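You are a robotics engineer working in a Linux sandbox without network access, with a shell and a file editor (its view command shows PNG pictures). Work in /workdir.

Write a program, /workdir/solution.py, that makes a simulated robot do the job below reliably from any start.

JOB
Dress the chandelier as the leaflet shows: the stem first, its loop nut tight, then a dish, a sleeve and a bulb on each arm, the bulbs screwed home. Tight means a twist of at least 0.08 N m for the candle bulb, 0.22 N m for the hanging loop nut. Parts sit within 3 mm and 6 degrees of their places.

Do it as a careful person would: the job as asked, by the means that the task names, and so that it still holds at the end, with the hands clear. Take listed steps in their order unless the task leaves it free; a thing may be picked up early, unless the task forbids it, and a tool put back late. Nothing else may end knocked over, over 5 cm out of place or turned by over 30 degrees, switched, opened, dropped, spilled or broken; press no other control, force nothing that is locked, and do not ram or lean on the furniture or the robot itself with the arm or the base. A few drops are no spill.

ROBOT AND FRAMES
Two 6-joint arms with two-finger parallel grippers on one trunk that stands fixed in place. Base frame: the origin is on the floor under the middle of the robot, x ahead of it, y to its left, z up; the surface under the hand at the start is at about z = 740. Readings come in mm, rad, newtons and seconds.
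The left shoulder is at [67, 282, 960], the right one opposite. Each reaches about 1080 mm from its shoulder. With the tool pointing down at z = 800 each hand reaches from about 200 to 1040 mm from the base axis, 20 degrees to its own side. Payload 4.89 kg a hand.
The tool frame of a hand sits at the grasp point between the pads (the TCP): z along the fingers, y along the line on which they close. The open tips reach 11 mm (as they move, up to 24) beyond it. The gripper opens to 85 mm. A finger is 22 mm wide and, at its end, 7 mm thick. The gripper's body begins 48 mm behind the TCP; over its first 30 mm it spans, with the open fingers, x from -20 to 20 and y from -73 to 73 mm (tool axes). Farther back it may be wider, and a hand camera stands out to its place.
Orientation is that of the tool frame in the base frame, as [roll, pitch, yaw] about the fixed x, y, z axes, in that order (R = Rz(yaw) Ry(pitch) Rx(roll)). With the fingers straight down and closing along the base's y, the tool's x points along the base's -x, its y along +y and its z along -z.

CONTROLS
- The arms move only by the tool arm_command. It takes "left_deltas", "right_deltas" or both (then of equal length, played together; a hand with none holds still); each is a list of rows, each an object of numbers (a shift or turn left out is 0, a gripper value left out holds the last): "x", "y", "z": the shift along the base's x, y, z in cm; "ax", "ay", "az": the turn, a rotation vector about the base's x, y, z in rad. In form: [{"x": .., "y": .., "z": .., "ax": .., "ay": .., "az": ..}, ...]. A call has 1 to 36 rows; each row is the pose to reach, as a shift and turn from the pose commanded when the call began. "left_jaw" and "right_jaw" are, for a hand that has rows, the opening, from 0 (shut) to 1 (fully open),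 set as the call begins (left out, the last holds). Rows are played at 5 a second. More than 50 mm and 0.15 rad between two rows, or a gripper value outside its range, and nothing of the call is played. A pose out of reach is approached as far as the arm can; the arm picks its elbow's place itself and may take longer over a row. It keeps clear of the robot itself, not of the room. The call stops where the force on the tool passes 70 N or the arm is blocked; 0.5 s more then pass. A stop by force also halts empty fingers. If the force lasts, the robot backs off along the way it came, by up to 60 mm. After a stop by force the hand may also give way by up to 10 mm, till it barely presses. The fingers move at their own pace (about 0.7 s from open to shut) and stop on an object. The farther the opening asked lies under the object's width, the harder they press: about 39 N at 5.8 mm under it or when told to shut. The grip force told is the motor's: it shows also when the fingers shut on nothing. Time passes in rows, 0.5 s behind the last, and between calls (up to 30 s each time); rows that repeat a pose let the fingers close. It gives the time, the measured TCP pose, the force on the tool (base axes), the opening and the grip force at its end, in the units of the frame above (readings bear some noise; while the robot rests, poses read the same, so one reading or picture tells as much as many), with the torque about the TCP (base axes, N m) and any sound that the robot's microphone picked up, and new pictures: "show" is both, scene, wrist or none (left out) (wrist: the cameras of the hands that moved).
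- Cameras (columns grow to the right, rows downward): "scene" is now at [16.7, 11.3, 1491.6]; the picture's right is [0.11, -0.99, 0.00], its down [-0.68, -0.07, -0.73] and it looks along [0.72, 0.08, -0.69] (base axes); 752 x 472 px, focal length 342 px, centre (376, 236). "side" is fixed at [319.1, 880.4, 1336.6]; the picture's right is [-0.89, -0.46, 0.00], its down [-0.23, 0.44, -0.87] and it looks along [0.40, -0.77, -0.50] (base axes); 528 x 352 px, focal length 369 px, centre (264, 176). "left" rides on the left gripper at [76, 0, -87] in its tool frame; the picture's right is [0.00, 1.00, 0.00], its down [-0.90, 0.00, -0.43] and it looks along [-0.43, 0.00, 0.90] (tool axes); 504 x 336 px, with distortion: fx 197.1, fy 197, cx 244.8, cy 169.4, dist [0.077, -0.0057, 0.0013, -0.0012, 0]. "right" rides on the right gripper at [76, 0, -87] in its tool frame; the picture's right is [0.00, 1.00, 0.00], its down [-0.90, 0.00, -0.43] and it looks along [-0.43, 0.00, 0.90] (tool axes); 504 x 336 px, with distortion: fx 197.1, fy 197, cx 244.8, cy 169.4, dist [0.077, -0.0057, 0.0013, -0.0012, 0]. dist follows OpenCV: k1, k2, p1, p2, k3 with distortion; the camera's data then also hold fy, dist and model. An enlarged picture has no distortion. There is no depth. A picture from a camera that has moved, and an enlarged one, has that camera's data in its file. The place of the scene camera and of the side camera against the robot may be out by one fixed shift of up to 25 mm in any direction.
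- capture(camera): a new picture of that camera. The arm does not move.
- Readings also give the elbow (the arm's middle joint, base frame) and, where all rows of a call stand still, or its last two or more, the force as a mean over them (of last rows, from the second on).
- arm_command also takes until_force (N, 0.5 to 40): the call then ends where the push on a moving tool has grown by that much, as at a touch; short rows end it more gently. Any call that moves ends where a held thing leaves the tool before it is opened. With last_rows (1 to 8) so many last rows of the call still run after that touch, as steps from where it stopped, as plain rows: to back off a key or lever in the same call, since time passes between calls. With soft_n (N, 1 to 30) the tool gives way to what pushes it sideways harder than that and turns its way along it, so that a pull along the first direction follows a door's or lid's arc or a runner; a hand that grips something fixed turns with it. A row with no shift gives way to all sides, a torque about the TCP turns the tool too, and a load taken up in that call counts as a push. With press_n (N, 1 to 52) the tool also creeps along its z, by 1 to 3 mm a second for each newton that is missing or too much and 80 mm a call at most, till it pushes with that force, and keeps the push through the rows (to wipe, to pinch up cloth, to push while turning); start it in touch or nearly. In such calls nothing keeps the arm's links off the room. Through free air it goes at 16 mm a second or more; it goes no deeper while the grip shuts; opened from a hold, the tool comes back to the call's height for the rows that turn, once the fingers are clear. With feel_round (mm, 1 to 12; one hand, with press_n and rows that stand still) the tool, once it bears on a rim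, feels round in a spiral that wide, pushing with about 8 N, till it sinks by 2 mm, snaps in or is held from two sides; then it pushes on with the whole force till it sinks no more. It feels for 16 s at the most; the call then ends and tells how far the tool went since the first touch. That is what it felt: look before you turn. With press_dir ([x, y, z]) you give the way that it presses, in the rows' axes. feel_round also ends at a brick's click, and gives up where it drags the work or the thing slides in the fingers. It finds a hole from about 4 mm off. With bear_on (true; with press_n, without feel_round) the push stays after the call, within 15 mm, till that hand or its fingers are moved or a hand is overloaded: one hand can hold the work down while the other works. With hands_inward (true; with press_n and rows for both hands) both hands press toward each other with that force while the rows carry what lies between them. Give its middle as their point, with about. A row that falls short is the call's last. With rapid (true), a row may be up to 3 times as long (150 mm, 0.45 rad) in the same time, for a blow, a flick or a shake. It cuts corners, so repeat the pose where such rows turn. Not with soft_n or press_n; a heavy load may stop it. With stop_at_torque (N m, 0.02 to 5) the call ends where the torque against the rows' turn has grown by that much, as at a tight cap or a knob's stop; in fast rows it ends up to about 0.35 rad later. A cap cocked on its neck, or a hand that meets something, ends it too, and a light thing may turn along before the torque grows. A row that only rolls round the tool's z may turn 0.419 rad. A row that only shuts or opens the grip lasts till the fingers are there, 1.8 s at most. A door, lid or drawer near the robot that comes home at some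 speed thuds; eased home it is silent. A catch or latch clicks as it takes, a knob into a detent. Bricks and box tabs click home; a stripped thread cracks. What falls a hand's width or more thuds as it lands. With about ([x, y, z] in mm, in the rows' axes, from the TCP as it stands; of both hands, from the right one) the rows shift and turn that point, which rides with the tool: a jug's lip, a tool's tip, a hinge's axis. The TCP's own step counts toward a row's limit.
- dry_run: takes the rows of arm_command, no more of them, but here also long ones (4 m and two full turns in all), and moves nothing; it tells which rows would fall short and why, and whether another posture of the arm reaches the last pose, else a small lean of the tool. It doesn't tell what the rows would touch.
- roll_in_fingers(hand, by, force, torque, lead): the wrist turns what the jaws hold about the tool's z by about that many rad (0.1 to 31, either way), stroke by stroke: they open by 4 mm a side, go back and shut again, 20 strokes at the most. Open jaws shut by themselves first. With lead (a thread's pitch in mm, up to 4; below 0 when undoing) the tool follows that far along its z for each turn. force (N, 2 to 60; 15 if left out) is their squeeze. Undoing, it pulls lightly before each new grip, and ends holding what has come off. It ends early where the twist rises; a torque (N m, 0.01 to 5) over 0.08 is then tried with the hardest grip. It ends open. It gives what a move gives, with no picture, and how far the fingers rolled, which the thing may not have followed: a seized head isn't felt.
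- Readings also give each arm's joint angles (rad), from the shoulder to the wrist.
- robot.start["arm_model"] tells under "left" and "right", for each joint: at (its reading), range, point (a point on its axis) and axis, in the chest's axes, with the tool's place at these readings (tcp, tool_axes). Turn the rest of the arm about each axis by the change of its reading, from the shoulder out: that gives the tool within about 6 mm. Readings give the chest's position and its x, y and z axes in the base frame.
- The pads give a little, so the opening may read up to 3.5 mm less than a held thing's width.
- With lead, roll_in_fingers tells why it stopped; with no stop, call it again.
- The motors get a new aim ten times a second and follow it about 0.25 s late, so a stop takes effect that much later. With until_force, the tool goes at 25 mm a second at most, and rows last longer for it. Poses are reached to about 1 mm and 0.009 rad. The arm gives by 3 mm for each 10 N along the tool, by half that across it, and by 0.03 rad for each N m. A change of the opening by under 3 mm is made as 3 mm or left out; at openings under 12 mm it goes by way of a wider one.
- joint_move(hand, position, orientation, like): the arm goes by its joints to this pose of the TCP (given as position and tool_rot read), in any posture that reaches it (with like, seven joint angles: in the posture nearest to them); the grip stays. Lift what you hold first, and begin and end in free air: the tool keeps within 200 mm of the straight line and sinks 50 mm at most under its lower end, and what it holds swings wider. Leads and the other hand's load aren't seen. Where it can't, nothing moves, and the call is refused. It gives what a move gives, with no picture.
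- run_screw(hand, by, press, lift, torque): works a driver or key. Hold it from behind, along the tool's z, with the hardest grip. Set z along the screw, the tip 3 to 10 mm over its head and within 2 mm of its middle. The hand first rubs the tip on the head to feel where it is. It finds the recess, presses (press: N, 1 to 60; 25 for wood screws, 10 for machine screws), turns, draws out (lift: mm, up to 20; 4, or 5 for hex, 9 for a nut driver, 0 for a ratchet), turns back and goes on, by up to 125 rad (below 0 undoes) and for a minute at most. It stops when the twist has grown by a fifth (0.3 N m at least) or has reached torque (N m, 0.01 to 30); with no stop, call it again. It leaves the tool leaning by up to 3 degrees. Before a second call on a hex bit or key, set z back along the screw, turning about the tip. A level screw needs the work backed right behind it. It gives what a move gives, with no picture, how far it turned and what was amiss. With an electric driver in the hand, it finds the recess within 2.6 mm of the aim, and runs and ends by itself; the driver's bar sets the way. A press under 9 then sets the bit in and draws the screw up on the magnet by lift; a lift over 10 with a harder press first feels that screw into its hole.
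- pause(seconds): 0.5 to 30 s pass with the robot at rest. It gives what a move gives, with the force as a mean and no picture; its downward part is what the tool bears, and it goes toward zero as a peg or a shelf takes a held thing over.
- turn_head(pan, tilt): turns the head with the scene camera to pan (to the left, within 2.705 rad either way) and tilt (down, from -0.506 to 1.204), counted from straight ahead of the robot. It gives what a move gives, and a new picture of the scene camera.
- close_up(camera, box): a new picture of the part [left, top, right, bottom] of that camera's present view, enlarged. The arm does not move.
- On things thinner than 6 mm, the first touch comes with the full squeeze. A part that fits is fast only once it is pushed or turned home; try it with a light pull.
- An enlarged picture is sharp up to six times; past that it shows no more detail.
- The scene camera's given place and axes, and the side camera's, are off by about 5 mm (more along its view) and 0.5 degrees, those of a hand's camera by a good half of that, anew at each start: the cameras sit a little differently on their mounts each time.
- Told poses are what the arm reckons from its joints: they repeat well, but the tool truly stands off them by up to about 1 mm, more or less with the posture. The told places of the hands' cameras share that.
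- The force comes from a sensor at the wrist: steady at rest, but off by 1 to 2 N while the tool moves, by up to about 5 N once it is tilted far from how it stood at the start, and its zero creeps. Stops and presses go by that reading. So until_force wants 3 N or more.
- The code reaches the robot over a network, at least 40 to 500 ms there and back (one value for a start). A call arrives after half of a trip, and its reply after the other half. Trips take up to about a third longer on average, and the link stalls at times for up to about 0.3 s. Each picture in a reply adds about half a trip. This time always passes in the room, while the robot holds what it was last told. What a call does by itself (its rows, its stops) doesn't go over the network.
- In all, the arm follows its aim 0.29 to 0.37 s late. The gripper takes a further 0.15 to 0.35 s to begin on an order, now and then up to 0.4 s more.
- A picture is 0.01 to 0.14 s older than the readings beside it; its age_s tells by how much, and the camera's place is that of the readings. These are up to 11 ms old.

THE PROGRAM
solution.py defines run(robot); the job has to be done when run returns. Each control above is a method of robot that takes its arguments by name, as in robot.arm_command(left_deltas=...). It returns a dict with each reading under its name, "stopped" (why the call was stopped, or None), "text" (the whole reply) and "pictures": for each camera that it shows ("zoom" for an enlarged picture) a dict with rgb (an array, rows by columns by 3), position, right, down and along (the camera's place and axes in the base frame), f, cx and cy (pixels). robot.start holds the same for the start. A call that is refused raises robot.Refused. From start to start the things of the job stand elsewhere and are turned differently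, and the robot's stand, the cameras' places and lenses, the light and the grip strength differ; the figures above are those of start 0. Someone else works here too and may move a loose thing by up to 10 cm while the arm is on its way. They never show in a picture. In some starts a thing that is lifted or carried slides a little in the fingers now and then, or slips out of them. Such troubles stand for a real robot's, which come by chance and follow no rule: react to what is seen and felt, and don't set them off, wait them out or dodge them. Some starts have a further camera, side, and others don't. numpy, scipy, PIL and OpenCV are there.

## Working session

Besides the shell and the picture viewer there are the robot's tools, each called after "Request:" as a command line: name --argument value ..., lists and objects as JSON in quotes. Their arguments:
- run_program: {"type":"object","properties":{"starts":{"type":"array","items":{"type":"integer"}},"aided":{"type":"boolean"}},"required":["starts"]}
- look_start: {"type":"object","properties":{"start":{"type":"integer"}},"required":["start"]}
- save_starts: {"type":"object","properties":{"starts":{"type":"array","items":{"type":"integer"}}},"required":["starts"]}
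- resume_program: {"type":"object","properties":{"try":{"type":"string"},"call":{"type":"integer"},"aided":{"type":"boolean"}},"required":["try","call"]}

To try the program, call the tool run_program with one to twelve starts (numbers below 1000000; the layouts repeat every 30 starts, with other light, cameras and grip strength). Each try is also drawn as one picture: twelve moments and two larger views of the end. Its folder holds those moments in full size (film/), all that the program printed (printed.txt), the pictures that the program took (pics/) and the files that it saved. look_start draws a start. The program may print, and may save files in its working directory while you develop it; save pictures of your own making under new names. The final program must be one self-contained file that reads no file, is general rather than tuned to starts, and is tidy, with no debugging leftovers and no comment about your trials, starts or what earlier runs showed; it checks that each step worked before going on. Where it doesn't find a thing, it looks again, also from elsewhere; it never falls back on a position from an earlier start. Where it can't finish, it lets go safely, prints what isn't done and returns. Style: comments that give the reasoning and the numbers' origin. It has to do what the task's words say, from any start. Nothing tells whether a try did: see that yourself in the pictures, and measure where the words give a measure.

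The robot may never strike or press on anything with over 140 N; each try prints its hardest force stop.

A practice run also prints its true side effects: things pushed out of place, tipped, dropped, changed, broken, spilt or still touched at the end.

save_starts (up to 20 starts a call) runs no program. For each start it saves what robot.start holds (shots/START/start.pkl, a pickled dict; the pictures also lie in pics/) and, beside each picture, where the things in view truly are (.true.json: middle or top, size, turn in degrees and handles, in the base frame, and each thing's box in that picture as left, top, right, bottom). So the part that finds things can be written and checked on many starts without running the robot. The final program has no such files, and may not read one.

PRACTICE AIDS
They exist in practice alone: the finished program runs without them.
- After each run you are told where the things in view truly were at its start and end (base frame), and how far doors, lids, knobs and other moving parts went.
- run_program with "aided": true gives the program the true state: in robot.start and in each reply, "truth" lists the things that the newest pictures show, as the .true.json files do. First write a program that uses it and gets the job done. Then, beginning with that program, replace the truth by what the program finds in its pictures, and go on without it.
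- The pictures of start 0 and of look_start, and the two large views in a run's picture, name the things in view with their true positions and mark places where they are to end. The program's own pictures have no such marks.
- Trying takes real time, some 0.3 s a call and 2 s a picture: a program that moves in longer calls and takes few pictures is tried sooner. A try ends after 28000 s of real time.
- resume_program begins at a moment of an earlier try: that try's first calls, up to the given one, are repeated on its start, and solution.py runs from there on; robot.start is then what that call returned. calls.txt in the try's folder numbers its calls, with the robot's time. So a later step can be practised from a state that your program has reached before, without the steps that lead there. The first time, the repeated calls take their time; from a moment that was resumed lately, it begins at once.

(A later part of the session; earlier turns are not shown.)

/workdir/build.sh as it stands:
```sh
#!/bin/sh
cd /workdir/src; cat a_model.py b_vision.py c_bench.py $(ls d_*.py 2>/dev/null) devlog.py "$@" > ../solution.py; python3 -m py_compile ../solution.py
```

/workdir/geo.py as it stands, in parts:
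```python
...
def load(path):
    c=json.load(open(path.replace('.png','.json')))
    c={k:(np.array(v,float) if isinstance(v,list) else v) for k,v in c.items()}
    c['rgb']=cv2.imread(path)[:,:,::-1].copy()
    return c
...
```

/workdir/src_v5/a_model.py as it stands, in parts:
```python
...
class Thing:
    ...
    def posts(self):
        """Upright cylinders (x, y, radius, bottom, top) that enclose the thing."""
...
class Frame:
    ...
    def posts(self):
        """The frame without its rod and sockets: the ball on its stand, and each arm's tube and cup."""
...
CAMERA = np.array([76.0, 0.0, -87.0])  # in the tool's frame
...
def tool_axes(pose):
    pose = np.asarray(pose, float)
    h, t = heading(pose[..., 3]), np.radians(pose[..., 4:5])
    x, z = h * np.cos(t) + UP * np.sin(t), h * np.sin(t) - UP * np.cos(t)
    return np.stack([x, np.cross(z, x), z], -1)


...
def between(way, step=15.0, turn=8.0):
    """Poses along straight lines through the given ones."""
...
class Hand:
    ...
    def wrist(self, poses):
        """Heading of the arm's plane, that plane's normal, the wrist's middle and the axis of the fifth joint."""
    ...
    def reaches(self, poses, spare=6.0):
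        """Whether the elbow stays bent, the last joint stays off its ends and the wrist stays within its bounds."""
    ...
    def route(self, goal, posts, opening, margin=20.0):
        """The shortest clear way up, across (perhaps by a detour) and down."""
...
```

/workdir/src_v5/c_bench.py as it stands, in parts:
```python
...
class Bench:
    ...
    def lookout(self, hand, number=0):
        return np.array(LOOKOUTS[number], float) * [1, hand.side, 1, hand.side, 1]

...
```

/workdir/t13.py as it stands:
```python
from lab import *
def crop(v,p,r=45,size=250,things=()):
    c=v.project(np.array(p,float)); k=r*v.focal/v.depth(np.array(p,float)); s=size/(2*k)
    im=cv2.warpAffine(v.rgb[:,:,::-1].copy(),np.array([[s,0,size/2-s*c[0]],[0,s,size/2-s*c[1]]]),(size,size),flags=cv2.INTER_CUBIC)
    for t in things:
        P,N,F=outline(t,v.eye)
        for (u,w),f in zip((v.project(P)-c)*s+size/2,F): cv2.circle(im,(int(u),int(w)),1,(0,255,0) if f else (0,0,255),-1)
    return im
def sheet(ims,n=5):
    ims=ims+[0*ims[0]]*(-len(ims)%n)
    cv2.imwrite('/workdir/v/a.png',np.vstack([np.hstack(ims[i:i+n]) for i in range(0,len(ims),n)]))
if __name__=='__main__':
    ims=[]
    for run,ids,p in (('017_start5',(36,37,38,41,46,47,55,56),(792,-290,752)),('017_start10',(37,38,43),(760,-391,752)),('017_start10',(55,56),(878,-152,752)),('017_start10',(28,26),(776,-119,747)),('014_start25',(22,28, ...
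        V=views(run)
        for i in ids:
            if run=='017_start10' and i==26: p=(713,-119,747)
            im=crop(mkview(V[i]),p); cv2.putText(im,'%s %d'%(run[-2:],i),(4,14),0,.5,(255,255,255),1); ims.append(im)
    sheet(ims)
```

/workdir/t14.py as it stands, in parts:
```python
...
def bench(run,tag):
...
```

Request:
run_program --starts '[62,63,64,66,68,70,75,77,86,87,88,89]'

```text
start 62: the program ran to its end; ended at 1015 s after 356 calls; force stops 0; side effects: none; picture: runs/021_start62/film.png
truly, at the start (base frame, mm): blue drip dish middle [722.0, 208.0, 748.0], turned -66.0 degrees; candle sleeve middle [890.0, 419.0, 778.0], turned -90.0 degrees; blue drip dish middle [709.0, 337.0, 748.0], turned -108.0 degrees; candle sleeve middle [890.0, 355.0, 778.0], turned -90.0 degrees; blue drip dish middle [817.0, 478.0, 748.0], turned -62.0 degrees; candle sleeve middle [890.0, 291.0, 778.0], turned -90.0 degrees; blue drip dish middle [820.0, 183.0, 748.0], turned -69.0 degrees; candle sleeve middle [950.0, 387.0, 778.0], turned -90.0 degrees; blue drip dish middle [821.0, 371.0, 748.0], turned -91.0 degrees; candle sleeve middle [950.0, 323.0, 778.0], turned -90.0 degrees; brass collar middle [836.0, -101.0, 747.0], turned -79.0 degrees; blue pottery vase middle [732.0, -269.0, 767.0], turned -93.0 degrees; white china bead middle [790.0, -375.0, 757.0], turned -113.0 degrees; brass crown middle [816.0, -221.0, 748.0], turned -92.0 degrees; candle bulb middle [890.0, -231.0, 791.0], turned -90.0 degrees; candle bulb middle [890.0, -295.0, 791.0], turned -90.0 degrees
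truly, at the end (base frame, mm): blue drip dish middle [879.0, 149.0, 828.0], turned -76.0 degrees; candle sleeve middle [879.0, 148.0, 854.0], turned -110.0 degrees; blue drip dish middle [965.0, 30.0, 828.0], turned -163.0 degrees; candle sleeve middle [879.0, -89.0, 854.0], turned -64.0 degrees; blue drip dish middle [879.0, -89.0, 828.0], turned -47.0 degrees; candle sleeve middle [965.0, 29.0, 854.0], turned -20.0 degrees; blue drip dish middle [740.0, 103.0, 828.0], turned -69.0 degrees; candle sleeve middle [740.0, 103.0, 854.0], turned -115.0 degrees; blue drip dish middle [740.0, -44.0, 828.0], turned -131.0 degrees; candle sleeve middle [739.0, -44.0, 854.0], turned -125.0 degrees; brass collar middle [840.0, 30.0, 827.0], turned -74.0 degrees; blue pottery vase middle [840.0, 30.0, 862.0], turned -43.0 degrees; white china bead middle [840.0, 30.0, 907.0], turned -73.0 degrees; brass crown middle [840.0, 30.0, 932.0], turned -3.0 degrees; candle bulb middle [890.0, -231.0, 791.0], turned -90.0 degrees; candle bulb middle [879.0, 149.0, 924.0], turned -135.0 degrees
Trying again, since the left hand did not get to its place: None.
Trying again, since the left hand did not get to its place: None.
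Trying again, since the left hand did not get to its place: None.
Trying again, since the left hand did not get to its place: None.
Trying again, since the left hand did not get to its place: None.
Stopped, since the left hand did not get to its place: None. Not done: bulb on arm 1, bulb on arm 4, bulb on arm 2, bulb on arm 3.
Trying again, since the right hand did not get to its place: None.

start 63: the program ran to its end; ended at 1015 s after 367 calls; force stops 0; side effects: none; picture: runs/021_start63/film.png
truly, at the start (base frame, mm): blue drip dish middle [713.0, 220.0, 748.0], turned -90.0 degrees; candle sleeve middle [890.0, 419.0, 778.0], turned -90.0 degrees; blue drip dish middle [689.0, 321.0, 748.0], turned -107.0 degrees; candle sleeve middle [890.0, 355.0, 778.0], turned -90.0 degrees; blue drip dish middle [693.0, 405.0, 748.0], turned -80.0 degrees; candle sleeve middle [890.0, 291.0, 778.0], turned -90.0 degrees; blue drip dish middle [811.0, 235.0, 748.0], turned -101.0 degrees; candle sleeve middle [950.0, 387.0, 778.0], turned -90.0 degrees; blue drip dish middle [780.0, 371.0, 748.0], turned -64.0 degrees; candle sleeve middle [950.0, 323.0, 778.0], turned -90.0 degrees; brass collar middle [801.0, -168.0, 747.0], turned -88.0 degrees; blue pottery vase middle [686.0, -273.0, 767.0], turned -112.0 degrees; white china bead middle [774.0, -255.0, 757.0], turned -88.0 degrees; brass crown middle [729.0, -90.0, 748.0], turned -64.0 degrees; candle bulb middle [890.0, -231.0, 791.0], turned -90.0 degrees; candle bulb middle [890.0, -295.0, 791.0], turned -90.0 degrees
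truly, at the end (base frame, mm): blue drip dish middle [878.0, -90.0, 828.0], turned -115.0 degrees; candle sleeve middle [965.0, 30.0, 854.0], turned -135.0 degrees; blue drip dish middle [965.0, 29.0, 828.0], turned -132.0 degrees; candle sleeve middle [879.0, 149.0, 854.0], turned -109.0 degrees; blue drip dish middle [879.0, 148.0, 828.0], turned -110.0 degrees; candle sleeve middle [879.0, -89.0, 854.0], turned -59.0 degrees; blue drip dish middle [738.0, -44.0, 828.0], turned -131.0 degrees; candle sleeve middle [739.0, 103.0, 854.0], turned -115.0 degrees; blue drip dish middle [739.0, 103.0, 828.0], turned -94.0 degrees; candle sleeve middle [739.0, -44.0, 854.0], turned -124.0 degrees; brass collar middle [840.0, 30.0, 827.0], turned -54.0 degrees; blue pottery vase middle [840.0, 30.0, 862.0], turned -63.0 degrees; white china bead middle [840.0, 30.0, 907.0], turned -59.0 degrees; brass crown middle [840.0, 29.0, 932.0], turned -64.0 degrees; candle bulb middle [965.0, 30.0, 916.0], turned 31.0 degrees; candle bulb middle [890.0, -295.0, 791.0], turned -90.0 degrees
Trying again, since the left hand did not get to its place: None.
Trying again, since the left hand did not get to its place: None.
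Trying again, since the left hand did not get to its place: None.
Trying again, since the left hand did not get to its place: None.
Trying again, since the left hand did not get to its place: None.
Stopped, since the left hand did not get to its place: None. Not done: bulb on arm 1, bulb on arm 4, bulb on arm 2, bulb on arm 3.
Trying again, since the right hand did not get to its place: None.

start 64: the program ran to its end; ended at 1408 s after 495 calls; force stops 0; side effects: none; picture: runs/021_start64/film.png
truly, at the start (base frame, mm): blue drip dish middle [759.0, 208.0, 748.0], turned -122.0 degrees; candle sleeve middle [890.0, 419.0, 778.0], turned -90.0 degrees; blue drip dish middle [712.0, 319.0, 748.0], turned -86.0 degrees; candle sleeve middle [890.0, 355.0, 778.0], turned -90.0 degrees; blue drip dish middle [732.0, 470.0, 748.0], turned -62.0 degrees; candle sleeve middle [890.0, 291.0, 778.0], turned -90.0 degrees; blue drip dish middle [873.0, 207.0, 748.0], turned -86.0 degrees; candle sleeve middle [950.0, 387.0, 778.0], turned -90.0 degrees; blue drip dish middle [808.0, 338.0, 748.0], turned -71.0 degrees; candle sleeve middle [950.0, 323.0, 778.0], turned -90.0 degrees; brass collar middle [682.0, -195.0, 747.0], turned -111.0 degrees; blue pottery vase middle [703.0, -269.0, 767.0], turned -94.0 degrees; white china bead middle [796.0, -398.0, 757.0], turned -117.0 degrees; brass crown middle [865.0, -130.0, 748.0], turned -64.0 degrees; candle bulb middle [890.0, -231.0, 791.0], turned -90.0 degrees; candle bulb middle [890.0, -295.0, 791.0], turned -90.0 degrees
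truly, at the end (base frame, mm): blue drip dish middle [879.0, -90.0, 828.0], turned 163.0 degrees; candle sleeve middle [879.0, -89.0, 854.0], turned -70.0 degrees; blue drip dish middle [965.0, 29.0, 828.0], turned -137.0 degrees; candle sleeve middle [878.0, 148.0, 854.0], turned -70.0 degrees; blue drip dish middle [879.0, 149.0, 828.0], turned -97.0 degrees; candle sleeve middle [965.0, 29.0, 854.0], turned -20.0 degrees; blue drip dish middle [738.0, -44.0, 828.0], turned -66.0 degrees; candle sleeve middle [739.0, -44.0, 854.0], turned -129.0 degrees; blue drip dish middle [739.0, 103.0, 828.0], turned -101.0 degrees; candle sleeve middle [739.0, 103.0, 854.0], turned -55.0 degrees; brass collar middle [840.0, 30.0, 827.0], turned -157.0 degrees; blue pottery vase middle [840.0, 29.0, 862.0], turned -44.0 degrees; white china bead middle [840.0, 30.0, 907.0], turned -72.0 degrees; brass crown middle [840.0, 29.0, 932.0], turned -40.0 degrees; candle bulb middle [879.0, -89.0, 916.0], turned -75.0 degrees; candle bulb middle [879.0, 149.0, 916.0], turned -135.0 degrees
The chandelier is dressed.

start 66: the program ran to its end; ended at 1064 s after 354 calls; force stops 0; side effects: none; picture: runs/021_start66/film.png
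truly, at the start (base frame, mm): blue drip dish middle [828.0, 166.0, 748.0], turned -121.0 degrees; candle sleeve middle [890.0, 419.0, 778.0], turned -90.0 degrees; blue drip dish middle [704.0, 289.0, 748.0], turned -106.0 degrees; candle sleeve middle [890.0, 355.0, 778.0], turned -90.0 degrees; blue drip dish middle [829.0, 492.0, 748.0], turned -80.0 degrees; candle sleeve middle [890.0, 291.0, 778.0], turned -90.0 degrees; blue drip dish middle [718.0, 188.0, 748.0], turned -103.0 degrees; candle sleeve middle [950.0, 387.0, 778.0], turned -90.0 degrees; blue drip dish middle [801.0, 408.0, 748.0], turned -91.0 degrees; candle sleeve middle [950.0, 323.0, 778.0], turned -90.0 degrees; brass collar middle [822.0, -248.0, 747.0], turned -89.0 degrees; blue pottery vase middle [723.0, -272.0, 767.0], turned -71.0 degrees; white china bead middle [732.0, -401.0, 757.0], turned -98.0 degrees; brass crown middle [921.0, -115.0, 748.0], turned -108.0 degrees; candle bulb middle [890.0, -231.0, 791.0], turned -90.0 degrees; candle bulb middle [890.0, -295.0, 791.0], turned -90.0 degrees
truly, at the end (base frame, mm): blue drip dish middle [739.0, 103.0, 828.0], turned -126.0 degrees; candle sleeve middle [878.0, -89.0, 854.0], turned -70.0 degrees; blue drip dish middle [965.0, 30.0, 828.0], turned -156.0 degrees; candle sleeve middle [965.0, 29.0, 854.0], turned -35.0 degrees; blue drip dish middle [739.0, -44.0, 828.0], turned -129.0 degrees; candle sleeve middle [878.0, 149.0, 854.0], turned -109.0 degrees; blue drip dish middle [879.0, 148.0, 828.0], turned -113.0 degrees; candle sleeve middle [739.0, -44.0, 854.0], turned -130.0 degrees; blue drip dish middle [879.0, -89.0, 828.0], turned -66.0 degrees; candle sleeve middle [739.0, 103.0, 854.0], turned -55.0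 degrees; brass collar middle [840.0, 30.0, 827.0], turned 3.0 degrees; blue pottery vase middle [840.0, 29.0, 862.0], turned -21.0 degrees; white china bead middle [840.0, 30.0, 907.0], turned -56.0 degrees; brass crown middle [840.0, 30.0, 932.0], turned -165.0 degrees; candle bulb middle [965.0, 30.0, 916.0], turned 44.0 degrees; candle bulb middle [890.0, -295.0, 791.0], turned -90.0 degrees
Trying again, since the left hand did not get to its place: None.
Trying again, since the left hand did not get to its place: None.
Trying again, since the left hand did not get to its place: None.
Trying again, since the left hand did not get to its place: None.
Trying again, since the left hand did not get to its place: None.
Stopped, since the left hand did not get to its place: None. Not done: bulb on arm 1, bulb on arm 4, bulb on arm 2, bulb on arm 3.
Trying again, since the right hand did not get to its place: None.

start 68: the program ran to its end; ended at 1533 s after 509 calls; force stops 0; side effects: none; picture: runs/021_start68/film.png
truly, at the start (base frame, mm): blue drip dish middle [734.0, 187.0, 748.0], turned -81.0 degrees; candle sleeve middle [890.0, 419.0, 778.0], turned -90.0 degrees; blue drip dish middle [721.0, 273.0, 748.0], turned -75.0 degrees; candle sleeve middle [890.0, 355.0, 778.0], turned -90.0 degrees; blue drip dish middle [705.0, 380.0, 748.0], turned -109.0 degrees; candle sleeve middle [890.0, 291.0, 778.0], turned -90.0 degrees; blue drip dish middle [874.0, 216.0, 748.0], turned -102.0 degrees; candle sleeve middle [950.0, 387.0, 778.0], turned -90.0 degrees; blue drip dish middle [818.0, 299.0, 748.0], turned -92.0 degrees; candle sleeve middle [950.0, 323.0, 778.0], turned -90.0 degrees; brass collar middle [705.0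, -161.0, 747.0], turned -108.0 degrees; blue pottery vase middle [732.0, -274.0, 767.0], turned -93.0 degrees; white china bead middle [815.0, -416.0, 757.0], turned -82.0 degrees; brass crown middle [786.0, -155.0, 748.0], turned -72.0 degrees; candle bulb middle [890.0, -231.0, 791.0], turned -90.0 degrees; candle bulb middle [890.0, -295.0, 791.0], turned -90.0 degrees
truly, at the end (base frame, mm): blue drip dish middle [878.0, -89.0, 828.0], turned -35.0 degrees; candle sleeve middle [965.0, 29.0, 854.0], turned -134.0 degrees; blue drip dish middle [879.0, 148.0, 828.0], turned -95.0 degrees; candle sleeve middle [878.0, 149.0, 854.0], turned -110.0 degrees; blue drip dish middle [965.0, 30.0, 828.0], turned -169.0 degrees; candle sleeve middle [878.0, -90.0, 854.0], turned -60.0 degrees; blue drip dish middle [739.0, -44.0, 828.0], turned -82.0 degrees; candle sleeve middle [739.0, 103.0, 854.0], turned -114.0 degrees; blue drip dish middle [739.0, 103.0, 828.0], turned -116.0 degrees; candle sleeve middle [739.0, -44.0, 854.0], turned -125.0 degrees; brass collar middle [840.0, 30.0, 827.0], turned -65.0 degrees; blue pottery vase middle [841.0, 30.0, 862.0], turned -42.0 degrees; white china bead middle [840.0, 30.0, 907.0], turned -37.0 degrees; brass crown middle [840.0, 30.0, 932.0], turned -49.0 degrees; candle bulb middle [965.0, 30.0, 916.0], turned 45.0 degrees; candle bulb middle [879.0, -89.0, 916.0], turned -66.0 degrees
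Trying again, since the crown is not in the fingers.
The chandelier is dressed.

start 70: the program ran to its end; ended at 1408 s after 496 calls; force stops 0; side effects: none; picture: runs/021_start70/film.png
truly, at the start (base frame, mm): blue drip dish middle [722.0, 182.0, 748.0], turned -104.0 degrees; candle sleeve middle [890.0, 419.0, 778.0], turned -90.0 degrees; blue drip dish middle [705.0, 320.0, 748.0], turned -82.0 degrees; candle sleeve middle [890.0, 355.0, 778.0], turned -90.0 degrees; blue drip dish middle [769.0, 491.0, 748.0], turned -120.0 degrees; candle sleeve middle [890.0, 291.0, 778.0], turned -90.0 degrees; blue drip dish middle [899.0, 191.0, 748.0], turned -56.0 degrees; candle sleeve middle [950.0, 387.0, 778.0], turned -90.0 degrees; blue drip dish middle [811.0, 286.0, 748.0], turned -86.0 degrees; candle sleeve middle [950.0, 323.0, 778.0], turned -90.0 degrees; brass collar middle [802.0, -178.0, 747.0], turned -52.0 degrees; blue pottery vase middle [681.0, -272.0, 767.0], turned -100.0 degrees; white china bead middle [684.0, -392.0, 757.0], turned -88.0 degrees; brass crown middle [714.0, -119.0, 748.0], turned -90.0 degrees; candle bulb middle [890.0, -231.0, 791.0], turned -90.0 degrees; candle bulb middle [890.0, -295.0, 791.0], turned -90.0 degrees
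truly, at the end (base frame, mm): blue drip dish middle [879.0, 148.0, 828.0], turned -114.0 degrees; candle sleeve middle [965.0, 30.0, 854.0], turned -132.0 degrees; blue drip dish middle [965.0, 30.0, 828.0], turned -136.0 degrees; candle sleeve middle [879.0, -89.0, 854.0], turned -62.0 degrees; blue drip dish middle [878.0, -89.0, 828.0], turned -101.0 degrees; candle sleeve middle [879.0, 148.0, 854.0], turned -8.0 degrees; blue drip dish middle [739.0, -44.0, 828.0], turned 8.0 degrees; candle sleeve middle [739.0, -44.0, 854.0], turned -129.0 degrees; blue drip dish middle [740.0, 103.0, 828.0], turned -111.0 degrees; candle sleeve middle [739.0, 102.0, 854.0], turned -55.0 degrees; brass collar middle [841.0, 29.0, 827.0], turned 1.0 degrees; blue pottery vase middle [841.0, 29.0, 862.0], turned -47.0 degrees; white china bead middle [840.0, 30.0, 907.0], turned -43.0 degrees; brass crown middle [840.0, 29.0, 932.0], turned -67.0 degrees; candle bulb middle [879.0, -89.0, 916.0], turned -71.0 degrees; candle bulb middle [879.0, 149.0, 916.0], turned -139.0 degrees
Trying again, since the collar is not in the fingers.
The chandelier is dressed.

start 75: the program ran to its end; ended at 1032 s after 381 calls; force stops 0; side effects: none; picture: runs/021_start75/film.png
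truly, at the start (base frame, mm): blue drip dish middle [795.0, 152.0, 748.0], turned -82.0 degrees; candle sleeve middle [890.0, 419.0, 778.0], turned -90.0 degrees; blue drip dish middle [688.0, 358.0, 748.0], turned -89.0 degrees; candle sleeve middle [890.0, 355.0, 778.0], turned -90.0 degrees; blue drip dish middle [722.0, 475.0, 748.0], turned -90.0 degrees; candle sleeve middle [890.0, 291.0, 778.0], turned -90.0 degrees; blue drip dish middle [759.0, 236.0, 748.0], turned -67.0 degrees; candle sleeve middle [950.0, 387.0, 778.0], turned -90.0 degrees; blue drip dish middle [773.0, 375.0, 748.0], turned -74.0 degrees; candle sleeve middle [950.0, 323.0, 778.0], turned -90.0 degrees; brass collar middle [680.0, -56.0, 747.0], turned -99.0 degrees; blue pottery vase middle [687.0, -283.0, 767.0], turned -84.0 degrees; white china bead middle [817.0, -258.0, 757.0], turned -109.0 degrees; brass crown middle [821.0, -128.0, 748.0], turned -121.0 degrees; candle bulb middle [890.0, -231.0, 791.0], turned -90.0 degrees; candle bulb middle [890.0, -295.0, 791.0], turned -90.0 degrees
truly, at the end (base frame, mm): blue drip dish middle [739.0, -44.0, 828.0], turned -67.0 degrees; candle sleeve middle [878.0, -89.0, 854.0], turned -70.0 degrees; blue drip dish middle [965.0, 30.0, 828.0], turned -143.0 degrees; candle sleeve middle [965.0, 30.0, 854.0], turned -35.0 degrees; blue drip dish middle [879.0, 148.0, 828.0], turned -124.0 degrees; candle sleeve middle [879.0, 148.0, 854.0], turned -110.0 degrees; blue drip dish middle [878.0, -89.0, 828.0], turned -77.0 degrees; candle sleeve middle [739.0, -44.0, 854.0], turned -129.0 degrees; blue drip dish middle [738.0, 103.0, 828.0], turned -104.0 degrees; candle sleeve middle [739.0, 103.0, 854.0], turned -54.0 degrees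; brass collar middle [840.0, 30.0, 827.0], turned -69.0 degrees; blue pottery vase middle [840.0, 30.0, 862.0], turned -35.0 degrees; white china bead middle [840.0, 29.0, 907.0], turned -103.0 degrees; brass crown middle [840.0, 30.0, 932.0], turned -100.0 degrees; candle bulb middle [890.0, -231.0, 791.0], turned -90.0 degrees; candle bulb middle [879.0, 149.0, 924.0], turned -134.0 degrees
Trying again, since the left hand did not get to its place: None.
Trying again, since the left hand did not get to its place: None.
Trying again, since the left hand did not get to its place: None.
Trying again, since the left hand did not get to its place: None.
Trying again, since the left hand did not get to its place: None.
Stopped, since the left hand did not get to its place: None. Not done: bulb on arm 1, bulb on arm 4, bulb on arm 2, bulb on arm 3.
Trying again, since the right hand did not get to its place: None.

start 77: the program ran to its end; ended at 1577 s after 558 calls; force stops 0; side effects: none; picture: runs/021_start77/film.png
truly, at the start (base frame, mm): blue drip dish middle [683.0, 216.0, 748.0], turned -90.0 degrees; candle sleeve middle [890.0, 419.0, 778.0], turned -90.0 degrees; blue drip dish middle [703.0, 340.0, 748.0], turned -88.0 degrees; candle sleeve middle [890.0, 355.0, 778.0], turned -90.0 degrees; blue drip dish middle [704.0, 419.0, 748.0], turned -83.0 degrees; candle sleeve middle [890.0, 291.0, 778.0], turned -90.0 degrees; blue drip dish middle [789.0, 280.0, 748.0], turned -118.0 degrees; candle sleeve middle [950.0, 387.0, 778.0], turned -90.0 degrees; blue drip dish middle [790.0, 395.0, 748.0], turned -93.0 degrees; candle sleeve middle [950.0, 323.0, 778.0], turned -90.0 degrees; brass collar middle [711.0, -104.0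, 747.0], turned -84.0 degrees; blue pottery vase middle [709.0, -272.0, 767.0], turned -102.0 degrees; white china bead middle [782.0, -411.0, 757.0], turned -88.0 degrees; brass crown middle [853.0, -145.0, 748.0], turned -111.0 degrees; candle bulb middle [890.0, -231.0, 791.0], turned -90.0 degrees; candle bulb middle [890.0, -295.0, 791.0], turned -90.0 degrees
truly, at the end (base frame, mm): blue drip dish middle [965.0, 30.0, 828.0], turned -136.0 degrees; candle sleeve middle [879.0, -89.0, 854.0], turned -60.0 degrees; blue drip dish middle [879.0, 148.0, 828.0], turned -73.0 degrees; candle sleeve middle [879.0, 149.0, 854.0], turned -10.0 degrees; blue drip dish middle [879.0, -90.0, 828.0], turned -63.0 degrees; candle sleeve middle [965.0, 29.0, 854.0], turned -19.0 degrees; blue drip dish middle [739.0, 104.0, 828.0], turned -143.0 degrees; candle sleeve middle [740.0, -44.0, 854.0], turned -129.0 degrees; blue drip dish middle [739.0, -44.0, 828.0], turned -133.0 degrees; candle sleeve middle [739.0, 103.0, 854.0], turned -48.0 degrees; brass collar middle [840.0, 30.0, 827.0], turned -38.0 degrees; blue pottery vase middle [840.0, 29.0, 862.0], turned -51.0 degrees; white china bead middle [841.0, 30.0, 907.0], turned -44.0 degrees; brass crown middle [840.0, 30.0, 932.0], turned -88.0 degrees; candle bulb middle [879.0, -89.0, 916.0], turned -74.0 degrees; candle bulb middle [879.0, 149.0, 916.0], turned -135.0 degrees
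Trying again, since the nut does not go on.
Trying again, since the nut does not go on.
The chandelier is dressed.

start 86: the program ran to its end; ended at 931 s after 346 calls; force stops 0; side effects: none; picture: runs/021_start86/film.png
truly, at the start (base frame, mm): blue drip dish middle [687.0, 201.0, 748.0], turned -82.0 degrees; candle sleeve middle [890.0, 419.0, 778.0], turned -90.0 degrees; blue drip dish middle [678.0, 357.0, 748.0], turned -88.0 degrees; candle sleeve middle [890.0, 355.0, 778.0], turned -90.0 degrees; blue drip dish middle [817.0, 491.0, 748.0], turned -83.0 degrees; candle sleeve middle [890.0, 291.0, 778.0], turned -90.0 degrees; blue drip dish middle [767.0, 214.0, 748.0], turned -84.0 degrees; candle sleeve middle [950.0, 387.0, 778.0], turned -90.0 degrees; blue drip dish middle [809.0, 340.0, 748.0], turned -107.0 degrees; candle sleeve middle [950.0, 323.0, 778.0], turned -90.0 degrees; brass collar middle [695.0, -64.0, 747.0], turned -120.0 degrees; blue pottery vase middle [684.0, -261.0, 767.0], turned -71.0 degrees; white china bead middle [792.0, -274.0, 757.0], turned -85.0 degrees; brass crown middle [792.0, -119.0, 748.0], turned -71.0 degrees; candle bulb middle [890.0, -231.0, 791.0], turned -90.0 degrees; candle bulb middle [890.0, -295.0, 791.0], turned -90.0 degrees
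truly, at the end (base frame, mm): blue drip dish middle [879.0, 149.0, 828.0], turned -89.0 degrees; candle sleeve middle [879.0, 148.0, 854.0], turned -119.0 degrees; blue drip dish middle [965.0, 30.0, 828.0], turned -142.0 degrees; candle sleeve middle [965.0, 30.0, 854.0], turned -35.0 degrees; blue drip dish middle [739.0, -44.0, 828.0], turned -133.0 degrees; candle sleeve middle [879.0, -89.0, 854.0], turned -60.0 degrees; blue drip dish middle [879.0, -89.0, 828.0], turned -154.0 degrees; candle sleeve middle [739.0, 103.0, 854.0], turned -115.0 degrees; blue drip dish middle [740.0, 103.0, 828.0], turned -137.0 degrees; candle sleeve middle [739.0, -44.0, 854.0], turned -124.0 degrees; brass collar middle [840.0, 30.0, 827.0], turned -77.0 degrees; blue pottery vase middle [840.0, 30.0, 862.0], turned -26.0 degrees; white china bead middle [840.0, 30.0, 907.0], turned -54.0 degrees; brass crown middle [840.0, 30.0, 932.0], turned -58.0 degrees; candle bulb middle [890.0, -231.0, 791.0], turned -90.0 degrees; candle bulb middle [879.0, 149.0, 924.0], turned -134.0 degrees
Trying again, since the left hand did not get to its place: None.
Trying again, since the left hand did not get to its place: None.
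Trying again, since the left hand did not get to its place: None.
Trying again, since the left hand did not get to its place: None.
Trying again, since the left hand did not get to its place: None.
Stopped, since the left hand did not get to its place: None. Not done: bulb on arm 1, bulb on arm 4, bulb on arm 2, bulb on arm 3.
Trying again, since the right hand did not get to its place: None.

start 87: the program ran to its end; ended at 1358 s after 470 calls; force stops 0; side effects: none; picture: runs/021_start87/film.png
truly, at the start (base frame, mm): blue drip dish middle [776.0, 204.0, 748.0], turned -103.0 degrees; candle sleeve middle [890.0, 419.0, 778.0], turned -90.0 degrees; blue drip dish middle [688.0, 262.0, 748.0], turned -100.0 degrees; candle sleeve middle [890.0, 355.0, 778.0], turned -90.0 degrees; blue drip dish middle [787.0, 460.0, 748.0], turned -95.0 degrees; candle sleeve middle [890.0, 291.0, 778.0], turned -90.0 degrees; blue drip dish middle [779.0, 300.0, 748.0], turned -91.0 degrees; candle sleeve middle [950.0, 387.0, 778.0], turned -90.0 degrees; blue drip dish middle [787.0, 378.0, 748.0], turned -83.0 degrees; candle sleeve middle [950.0, 323.0, 778.0], turned -90.0 degrees; brass collar middle [698.0, -91.0, 747.0], turned -112.0 degrees; blue pottery vase middle [688.0, -276.0, 767.0], turned -60.0 degrees; white china bead middle [740.0, -382.0, 757.0], turned -60.0 degrees; brass crown middle [883.0, -143.0, 748.0], turned -73.0 degrees; candle bulb middle [890.0, -231.0, 791.0], turned -90.0 degrees; candle bulb middle [890.0, -295.0, 791.0], turned -90.0 degrees
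truly, at the end (base frame, mm): blue drip dish middle [879.0, 149.0, 828.0], turned -113.0 degrees; candle sleeve middle [965.0, 29.0, 854.0], turned -134.0 degrees; blue drip dish middle [966.0, 29.0, 828.0], turned -144.0 degrees; candle sleeve middle [879.0, -89.0, 854.0], turned -65.0 degrees; blue drip dish middle [739.0, -44.0, 828.0], turned -144.0 degrees; candle sleeve middle [879.0, 148.0, 854.0], turned -10.0 degrees; blue drip dish middle [879.0, -89.0, 828.0], turned -106.0 degrees; candle sleeve middle [739.0, -44.0, 854.0], turned -130.0 degrees; blue drip dish middle [739.0, 103.0, 828.0], turned -84.0 degrees; candle sleeve middle [739.0, 103.0, 854.0], turned -55.0 degrees; brass collar middle [841.0, 30.0, 827.0], turned -74.0 degrees; blue pottery vase middle [840.0, 29.0, 862.0], turned -10.0 degrees; white china bead middle [840.0, 30.0, 907.0], turned -22.0 degrees; brass crown middle [840.0, 30.0, 932.0], turned -90.0 degrees; candle bulb middle [879.0, -89.0, 916.0], turned -71.0 degrees; candle bulb middle [879.0, 149.0, 916.0], turned -135.0 degrees
The chandelier is dressed.

start 88: the program ran to its end; ended at 1359 s after 480 calls; force stops 0; side effects: none; picture: runs/021_start88/film.png
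truly, at the start (base frame, mm): blue drip dish middle [709.0, 157.0, 748.0], turned -80.0 degrees; candle sleeve middle [890.0, 419.0, 778.0], turned -90.0 degrees; blue drip dish middle [713.0, 295.0, 748.0], turned -68.0 degrees; candle sleeve middle [890.0, 355.0, 778.0], turned -90.0 degrees; blue drip dish middle [718.0, 463.0, 748.0], turned -98.0 degrees; candle sleeve middle [890.0, 291.0, 778.0], turned -90.0 degrees; blue drip dish middle [836.0, 177.0, 748.0], turned -91.0 degrees; candle sleeve middle [950.0, 387.0, 778.0], turned -90.0 degrees; blue drip dish middle [801.0, 403.0, 748.0], turned -99.0 degrees; candle sleeve middle [950.0, 323.0, 778.0], turned -90.0 degrees; brass collar middle [685.0, -102.0, 747.0], turned -104.0 degrees; blue pottery vase middle [685.0, -264.0, 767.0], turned -87.0 degrees; white china bead middle [725.0, -395.0, 757.0], turned -57.0 degrees; brass crown middle [827.0, -147.0, 748.0], turned -65.0 degrees; candle bulb middle [890.0, -231.0, 791.0], turned -90.0 degrees; candle bulb middle [890.0, -295.0, 791.0], turned -90.0 degrees
truly, at the end (base frame, mm): blue drip dish middle [965.0, 30.0, 828.0], turned -120.0 degrees; candle sleeve middle [879.0, 149.0, 854.0], turned -120.0 degrees; blue drip dish middle [879.0, 149.0, 828.0], turned -88.0 degrees; candle sleeve middle [965.0, 30.0, 854.0], turned -35.0 degrees; blue drip dish middle [878.0, -89.0, 828.0], turned -84.0 degrees; candle sleeve middle [878.0, -88.0, 854.0], turned -59.0 degrees; blue drip dish middle [739.0, -43.0, 828.0], turned -111.0 degrees; candle sleeve middle [739.0, 103.0, 854.0], turned -115.0 degrees; blue drip dish middle [739.0, 104.0, 828.0], turned -134.0 degrees; candle sleeve middle [739.0, -44.0, 854.0], turned -124.0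 degrees; brass collar middle [840.0, 30.0, 827.0], turned -68.0 degrees; blue pottery vase middle [841.0, 30.0, 862.0], turned -42.0 degrees; white china bead middle [840.0, 30.0, 907.0], turned -13.0 degrees; brass crown middle [840.0, 30.0, 932.0], turned -41.0 degrees; candle bulb middle [879.0, -89.0, 916.0], turned -75.0 degrees; candle bulb middle [879.0, 149.0, 916.0], turned -139.0 degrees
The chandelier is dressed.

start 89: the program ran to its end; ended at 1001 s after 368 calls; force stops 0; side effects: none; picture: runs/021_start89/film.png
truly, at the start (base frame, mm): blue drip dish middle [844.0, 209.0, 748.0], turned -72.0 degrees; candle sleeve middle [890.0, 419.0, 778.0], turned -90.0 degrees; blue drip dish middle [703.0, 229.0, 748.0], turned -55.0 degrees; candle sleeve middle [890.0, 355.0, 778.0], turned -90.0 degrees; blue drip dish middle [722.0, 473.0, 748.0], turned -87.0 degrees; candle sleeve middle [890.0, 291.0, 778.0], turned -90.0 degrees; blue drip dish middle [791.0, 312.0, 748.0], turned -94.0 degrees; candle sleeve middle [950.0, 387.0, 778.0], turned -90.0 degrees; blue drip dish middle [784.0, 393.0, 748.0], turned -89.0 degrees; candle sleeve middle [950.0, 323.0, 778.0], turned -90.0 degrees; brass collar middle [681.0, -177.0, 747.0], turned -81.0 degrees; blue pottery vase middle [705.0, -261.0, 767.0], turned -59.0 degrees; white china bead middle [811.0, -364.0, 757.0], turned -59.0 degrees; brass crown middle [784.0, -224.0, 748.0], turned -91.0 degrees; candle bulb middle [890.0, -231.0, 791.0], turned -90.0 degrees; candle bulb middle [890.0, -295.0, 791.0], turned -90.0 degrees
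truly, at the end (base frame, mm): blue drip dish middle [738.0, -43.0, 828.0], turned -99.0 degrees; candle sleeve middle [878.0, -89.0, 854.0], turned -59.0 degrees; blue drip dish middle [965.0, 30.0, 828.0], turned -105.0 degrees; candle sleeve middle [965.0, 29.0, 854.0], turned -19.0 degrees; blue drip dish middle [879.0, 148.0, 828.0], turned -122.0 degrees; candle sleeve middle [879.0, 149.0, 854.0], turned -109.0 degrees; blue drip dish middle [739.0, 102.0, 828.0], turned -119.0 degrees; candle sleeve middle [739.0, -44.0, 854.0], turned -129.0 degrees; blue drip dish middle [879.0, -89.0, 828.0], turned -49.0 degrees; candle sleeve middle [739.0, 103.0, 854.0], turned -46.0 degrees; brass collar middle [839.0, 30.0, 827.0], turned -94.0 degrees; blue pottery vase middle [840.0, 30.0, 862.0], turned -14.0 degrees; white china bead middle [840.0, 29.0, 907.0], turned -25.0 degrees; brass crown middle [840.0, 30.0, 932.0], turned -142.0 degrees; candle bulb middle [965.0, 30.0, 916.0], turned 35.0 degrees; candle bulb middle [890.0, -295.0, 791.0], turned -90.0 degrees
Trying again, since the left hand did not get to its place: None.
Trying again, since the left hand did not get to its place: None.
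Trying again, since the left hand did not get to its place: None.
Trying again, since the left hand did not get to its place: None.
Trying again, since the left hand did not get to its place: None.
Stopped, since the left hand did not get to its place: None. Not done: bulb on arm 1, bulb on arm 4, bulb on arm 2, bulb on arm 3.
Trying again, since the right hand did not get to its place: None.
```

```bash
cd /workdir; ls runs/021_start62 runs/021_start62/film; tail -32 runs/021_start62/calls.txt | tr '\n' ';'; echo; ls runs/021_start62/pics | tail -4; grep -h " arc " runs/019_start4[46]/printed.txt
```

```text
runs/021_start62:
calls.txt
film
film.png
pics
printed.txt
solution.py

runs/021_start62/film:
00_0s.png
01_30s.png
02_93s.png
03_126s.png
04_160s.png
05_237s.png
06_299s.png
07_420s.png
08_520s.png
09_655s.png
10_909s.png
11_1015s.png
325 943.7 s arm_command;326 947.5 s arm_command;327 947.6 s close_up;328 952.2 s arm_command;329 954.4 s arm_command;330 956.8 s arm_command;331 964.8 s arm_command;332 971.0 s arm_command;333 971.1 s close_up;334 973.1 s arm_command;335 976.1 s arm_command;336 978.9 s arm_command;337 979.0 s close_up;338 980.5 s arm_command;339 982.9 s arm_command;340 984.0 s arm_command;341 985.0 s arm_command;342 986.2 s arm_command;343 987.2 s arm_command;344 988.5 s arm_command;345 989.5 s arm_command;346 990.6 s arm_command;347 991.6 s arm_command;348 992.8 s arm_command;349 993.8 s arm_command;350 994.8 s arm_command;351 997.6 s arm_command;352 998.6 s arm_command;353 1006.6 s arm_command;354 1012.4 s arm_command;355 1013.8 s arm_command;356 1014.8 s arm_command;
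382_zoom.json
382_zoom.png
386_zoom.json
386_zoom.png
219 arc left 0 -35.00 -355.00
704 arc left 45 -35.00 -80.00
1023 arc left 0 -25.00 -355.00
1148 arc right 0 355.00 30.00
1282 arc left 0 -30.00 -355.00
1395 arc right 0 355.00 35.00
227 arc left 0 -35.00 -355.00
680 arc left 45 -35.00 -80.00
941 arc left 0 -25.00 -355.00
1056 arc right 0 355.00 30.00
1174 arc left 0 -30.00 -355.00
1280 arc right 0 355.00 35.00
```

View /workdir/runs/021_start62/film.png

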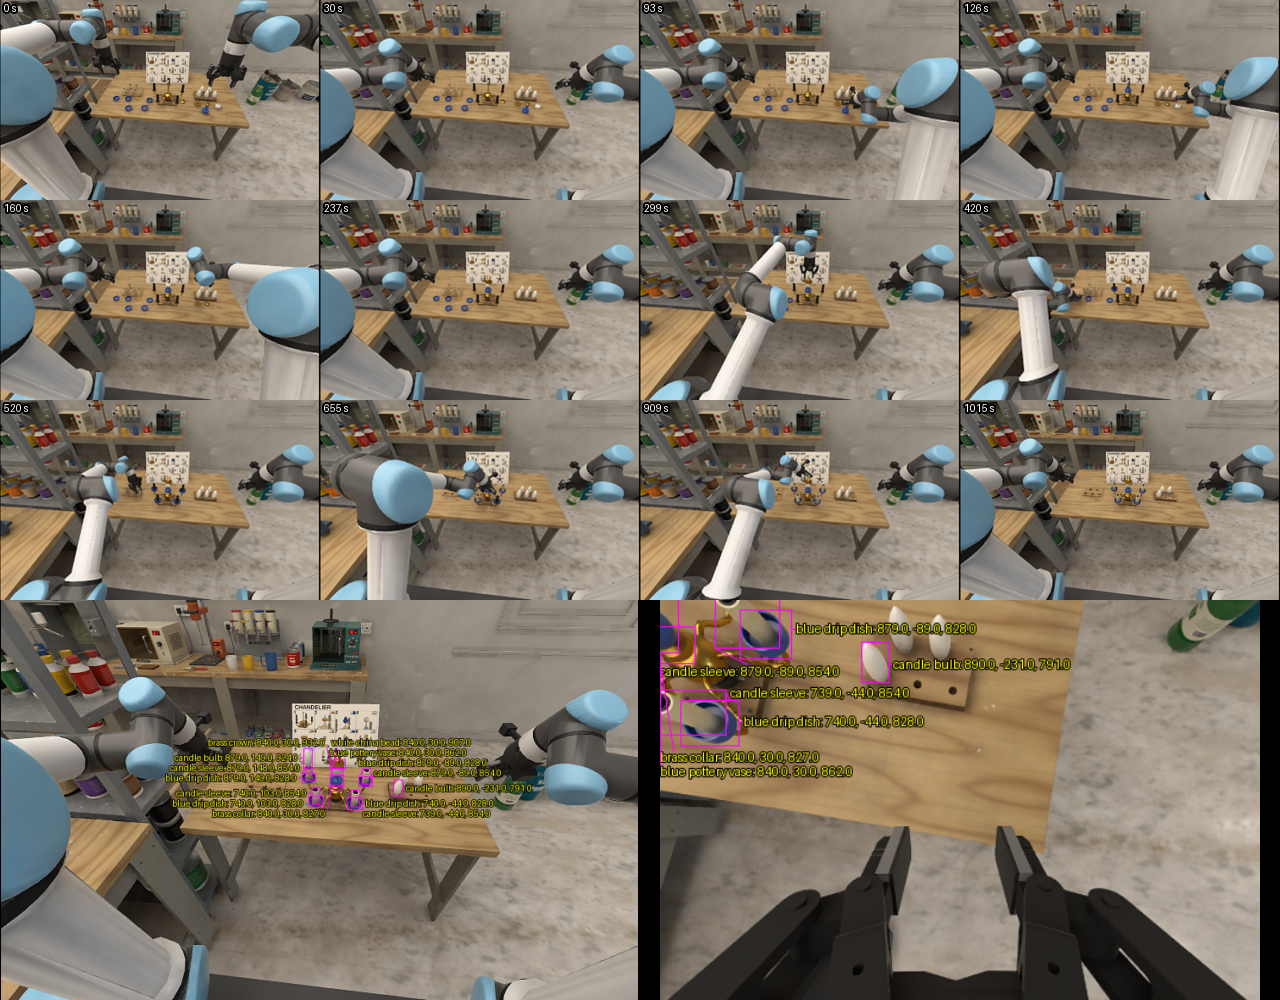

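```bash
cd /workdir && python3 - <<'E'
import json,glob
for f in sorted(glob.glob('runs/021_start62/pics/*.json'))[-2:]: print(f,json.load(open(f)))
E
for s in 44 46 48 52; do grep -A12 "CK 16" runs/019_start$s/printed.txt | cut -c1-150 | head -9;  n=$(grep "CK 16" runs/019_start$s/printed.txt | awk '{print $5}'); sed -n "$((n+10)),$((n+24))p" runs/019_start$s/calls.txt | tr '\n' ';'; echo; done; cat resume.sh
```

```text
runs/021_start62/pics/382_zoom.json {'position': [839.1, 152.8, 1066.8], 'right': [-0.0847, -0.9964, -0.0007], 'down': [-0.9815, 0.0835, -0.1722], 'along': [0.1716, -0.014, -0.9851], 'f': 318.0, 'cx': 251.7, 'cy': 145.4, 'age_s': 0.035}
runs/021_start62/pics/386_zoom.json {'position': [892.5, 146.7, 1095.0], 'right': [-0.0862, -0.9963, -0.0006], 'down': [-0.9829, 0.0851, -0.1635], 'along': [0.1629, -0.0135, -0.9865], 'f': 556.2, 'cx': 256.3, 'cy': 34.8, 'age_s': 0.041}
983 == CK 16 345
983 plan bulb[ 890.6 -294.5  743.8] s0.98 right [40. 40.] [0. 0.] 8.55
999 shut 59 bulb[ 890.6 -293.8  743.8] s1.00 [0.1 0.  0.4] w 31.60 30.8
1015 beside 60 az 355.00 9.00 held [ 0.   0.6 -1.3] [0.2 0.1] 0.99 0.99 target [-1.   0.1] 0.87 w 31.60
1021 down 8.03 of 6.60 [ 0.6 -0.1] [ 1.3 -0.2  1. ] w 31.60 row's line, as far along as the tool got
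1023 after 61 [-0.4  0.  -0.1] 0.97 0.99
1023 arc left 0 -25.00 -355.00
1042 after 62 [ 1.  -1.2  0.8] 0.82 1.00
1052 stroke -25.00 -355.00 724 w 32.00 [-2.  -2.9 -0.3] 1.00 
355 1017.8 s arm_command;356 1021.1 s arm_command;357 1023.9 s arm_command;358 1024.1 s close_up;359 1032.5 s arm_command;360 1038.7 s arm_command;361 1042.6 s arm_command;362 1042.8 s close_up;363 1044.8 s arm_command;364 1047.1 s arm_command;365 1052.1 s arm_command;366 1057.5 s arm_command;367 1062.6 s arm_command;368 1068.0 s arm_command;369 1073.5 s arm_command;
897 == CK 16 332
897 plan bulb[ 889.7 -296.2  743.9] s0.95 right [40. 35.] [0. 0.] 8.70
912 shut 62 bulb[ 889.7 -296.   743.8] s1.00 [ 0.2  0.5 -0.1] w 31.80 30.8
928 beside 63 az 355.00 9.00 held [-1.3 -0.8 -0.1] [0.5 0. ] 0.98 0.98 target [-0.4  0.3] 0.86 w 31.80
933 down 2.46 of 6.60 [ 0.9 -0.5] [-0.5  0.7  0.3] w 31.80 row's line, as far along as the tool got
934 down 2.06 of 6.60 [ 0.6 -0.6] [1.4 0.7 1.4] w 31.80 row's line, as far along as the tool got
937 feel 7.56 [ 1.7 -0.2] [-0.8  0.   0.5] stopped in row 2 (right hand): it sank and bears again, or is held from two sides; the commanded pose is no
left_position: [639.7, 399.1, 1059.9]
left_tool_rot: [-3.138, -0.524, -0.176]
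342 930.1 s arm_command;343 933.1 s arm_command;344 934.5 s arm_command;345 937.5 s arm_command;346 939.0 s arm_command;347 941.7 s arm_command;348 941.8 s close_up;349 950.0 s arm_command;350 956.0 s arm_command;351 959.7 s arm_command;352 959.8 s close_up;353 961.7 s arm_command;354 963.8 s arm_command;355 969.1 s arm_command;356 974.4 s arm_command;
1101 == CK 16 361
1101 plan bulb[ 890.2 -295.   743.9] s0.97 right [40. 40.] [0. 0.] 8.55
1118 shut 65 bulb[ 890.1 -294.5  743.9] s1.00 [-0.6  0.1  0.2] w 31.60 30.0
1136 beside 66 az 355.00 9.00 held [-0.6  1.1 -0.4] [-0.1  0.1] 0.98 0.98 target [0.5 0. ] 0.88 w 31.60
1142 down 7.24 of 6.60 [-0.2  0.1] [0.1 1.6 0.8] w 31.60 row's line, as far along as the tool got
1145 after 67 [ 0.3  0.2 -0.2] 0.96 0.97
1145 arc left 0 -25.00 -355.00
1165 after 68 [ 1.4 -0.3  1. ] 0.80 0.96
1175 stroke -25.00 -355.00 724 w 32.00 [0.7 0.4 0.9] 1.00 
371 1138.8 s arm_command;372 1142.2 s arm_command;373 1145.6 s arm_command;374 1146.0 s close_up;375 1154.7 s arm_command;376 1161.1 s arm_command;377 1165.2 s arm_command;378 1165.5 s close_up;379 1168.0 s arm_command;380 1170.4 s arm_command;381 1175.7 s arm_command;382 1181.3 s arm_command;383 1187.4 s arm_command;384 1193.2 s arm_command;385 1198.4 s arm_command;
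973 == CK 16 331
973 plan bulb[ 889.9 -295.7  743.9] s0.96 right [40. 35.] [0. 0.] 8.70
990 shut 59 bulb[ 890.  -295.1  743.8] s0.99 [0.3 0.2 0.4] w 31.70 29.0
1007 beside 60 az 355.00 9.00 held [ 0.4 -1.   0.6] [-0.5  0. ] 0.91 0.91 target [ 0.2 -0.9] 0.87 w 31.70
1013 down 6.18 of 6.60 [0.3 0.7] [-0.7  1.5  0.3] w 32.00 row's line, as far along as the tool got
1016 after 61 [ 0.8 -0.6  0.2] 0.93 0.98
1016 arc left 0 -25.00 -355.00
1035 after 62 [ 1.5 -0.7  0.8] 0.86 0.98
1046 stroke -25.00 -355.00 724 w 32.00 [0.3 0.5 1.8] -2.00 
341 1010.0 s arm_command;342 1013.2 s arm_command;343 1016.6 s arm_command;344 1016.9 s close_up;345 1025.5 s arm_command;346 1031.8 s arm_command;347 1035.7 s arm_command;348 1036.0 s close_up;349 1038.2 s arm_command;350 1040.5 s arm_command;351 1046.2 s arm_command;352 1051.7 s arm_command;353 1057.4 s arm_command;354 1062.9 s arm_command;355 1068.6 s arm_command;
#!/bin/sh
# resume.sh RUN TAG script.py : builds solution.py with the checkpoint as CK
cd /workdir; python3 -c "
import base64,pickle
d=open('runs/$1/ck_$2.pkl','rb').read(); print('call',pickle.loads(d)['n']); open('src/ck.py','w').write('CK=%r\n'%base64.b64encode(d))"
./build.sh ck.py $3
```

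```bash
cd /workdir && cat > t30.py <<'E'
from t14 import *
import lab
b=bench('019_start46','16'); h=b.hands[1]
b.fitted.append(Thing('bulb',np.r_[879,149,740+137.7]))
p=np.r_[0,0,0,355,35.]; p[:3]=np.array([892.5,146.7,1095.0])-tool_axes(p)@CAMERA
h.aim=(p[:3],tool_axes(p)); print(h.pose)
for lim in (235,999):
    lab.CROSSING_LIMIT=lim
    way=h.route(b.lookout(h),b.posts(),46); print(lim,np.array(way))
    P=between([h.pose]+way,20,12); pl,no,mi,fi=h.wrist(P)
    roll=np.degrees(np.arccos(np.clip((tool_axes(P)[:,:,0]*fi).sum(-1),-1,1)))
    print(np.c_[P,pl,mi,roll,h.reaches(P,2)][:9])
E
python3 t30.py
```

```text
[880.19 147.78 980.14 355.    35.  ]
235 [[ 880.19  147.78 1060.    355.     35.  ]
 [ 600.   -300.   1060.    310.     10.  ]
 [ 600.   -300.   1060.     20.     10.  ]
 [ 640.   -400.   1060.     10.     30.  ]
 [ 640.   -400.   1060.     10.     30.  ]]
[[ 880.19  147.78  980.14  355.     35.     31.77  741.85  159.88 1178.47   31.48    0.  ]
 [ 880.19  147.78 1000.11  355.     35.     31.77  741.85  159.88 1198.43   31.48    0.  ]
 [ 880.19  147.78 1020.07  355.     35.     31.77  741.85  159.88 1218.4    31.48    0.  ]
 [ 880.19  147.78 1040.04  355.     35.     31.77  741.85  159.88 1238.36   31.48    0.  ]
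 [ 880.19  147.78 1060.    355.     35.     31.77  741.85  159.88 1258.32   31.48    0.  ]
 [ 869.82  131.19 1060.    353.33   34.07   31.29  735.09  146.94 1260.54   32.86    0.  ]
 [ 859.44  114.61 1060.    351.67   33.15   30.77  728.45  133.8  1262.71   34.23    1.  ]
 [ 849.06   98.02 1060.    350.     32.22   30.21  721.93  120.44 1264.82   35.57    1.  ]
 [ 838.68   81.44 1060.    348.33   31.3    29.63  715.51  106.87 1266.88   36.89    1.  ]]
999 [[ 880.19  147.78 1060.    355.     35.  ]
 [ 600.   -300.   1060.    310.     10.  ]
 [ 600.   -300.   1060.     20.     10.  ]
 [ 640.   -400.   1060.     10.     30.  ]
 [ 640.   -400.   1060.     10.     30.  ]]
[[ 880.19  147.78  980.14  355.     35.     31.77  741.85  159.88 1178.47   31.48    0.  ]
 [ 880.19  147.78 1000.11  355.     35.     31.77  741.85  159.88 1198.43   31.48    0.  ]
 [ 880.19  147.78 1020.07  355.     35.     31.77  741.85  159.88 1218.4    31.48    0.  ]
 [ 880.19  147.78 1040.04  355.     35.     31.77  741.85  159.88 1238.36   31.48    0.  ]
 [ 880.19  147.78 1060.    355.     35.     31.77  741.85  159.88 1258.32   31.48    0.  ]
 [ 869.82  131.19 1060.    353.33   34.07   31.29  735.09  146.94 1260.54   32.86    0.  ]
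 [ 859.44  114.61 1060.    351.67   33.15   30.77  728.45  133.8  1262.71   34.23    1.  ]
 [ 849.06   98.02 1060.    350.     32.22   30.21  721.93  120.44 1264.82   35.57    1.  ]
 [ 838.68   81.44 1060.    348.33   31.3    29.63  715.51  106.87 1266.88   36.89    1.  ]]
```

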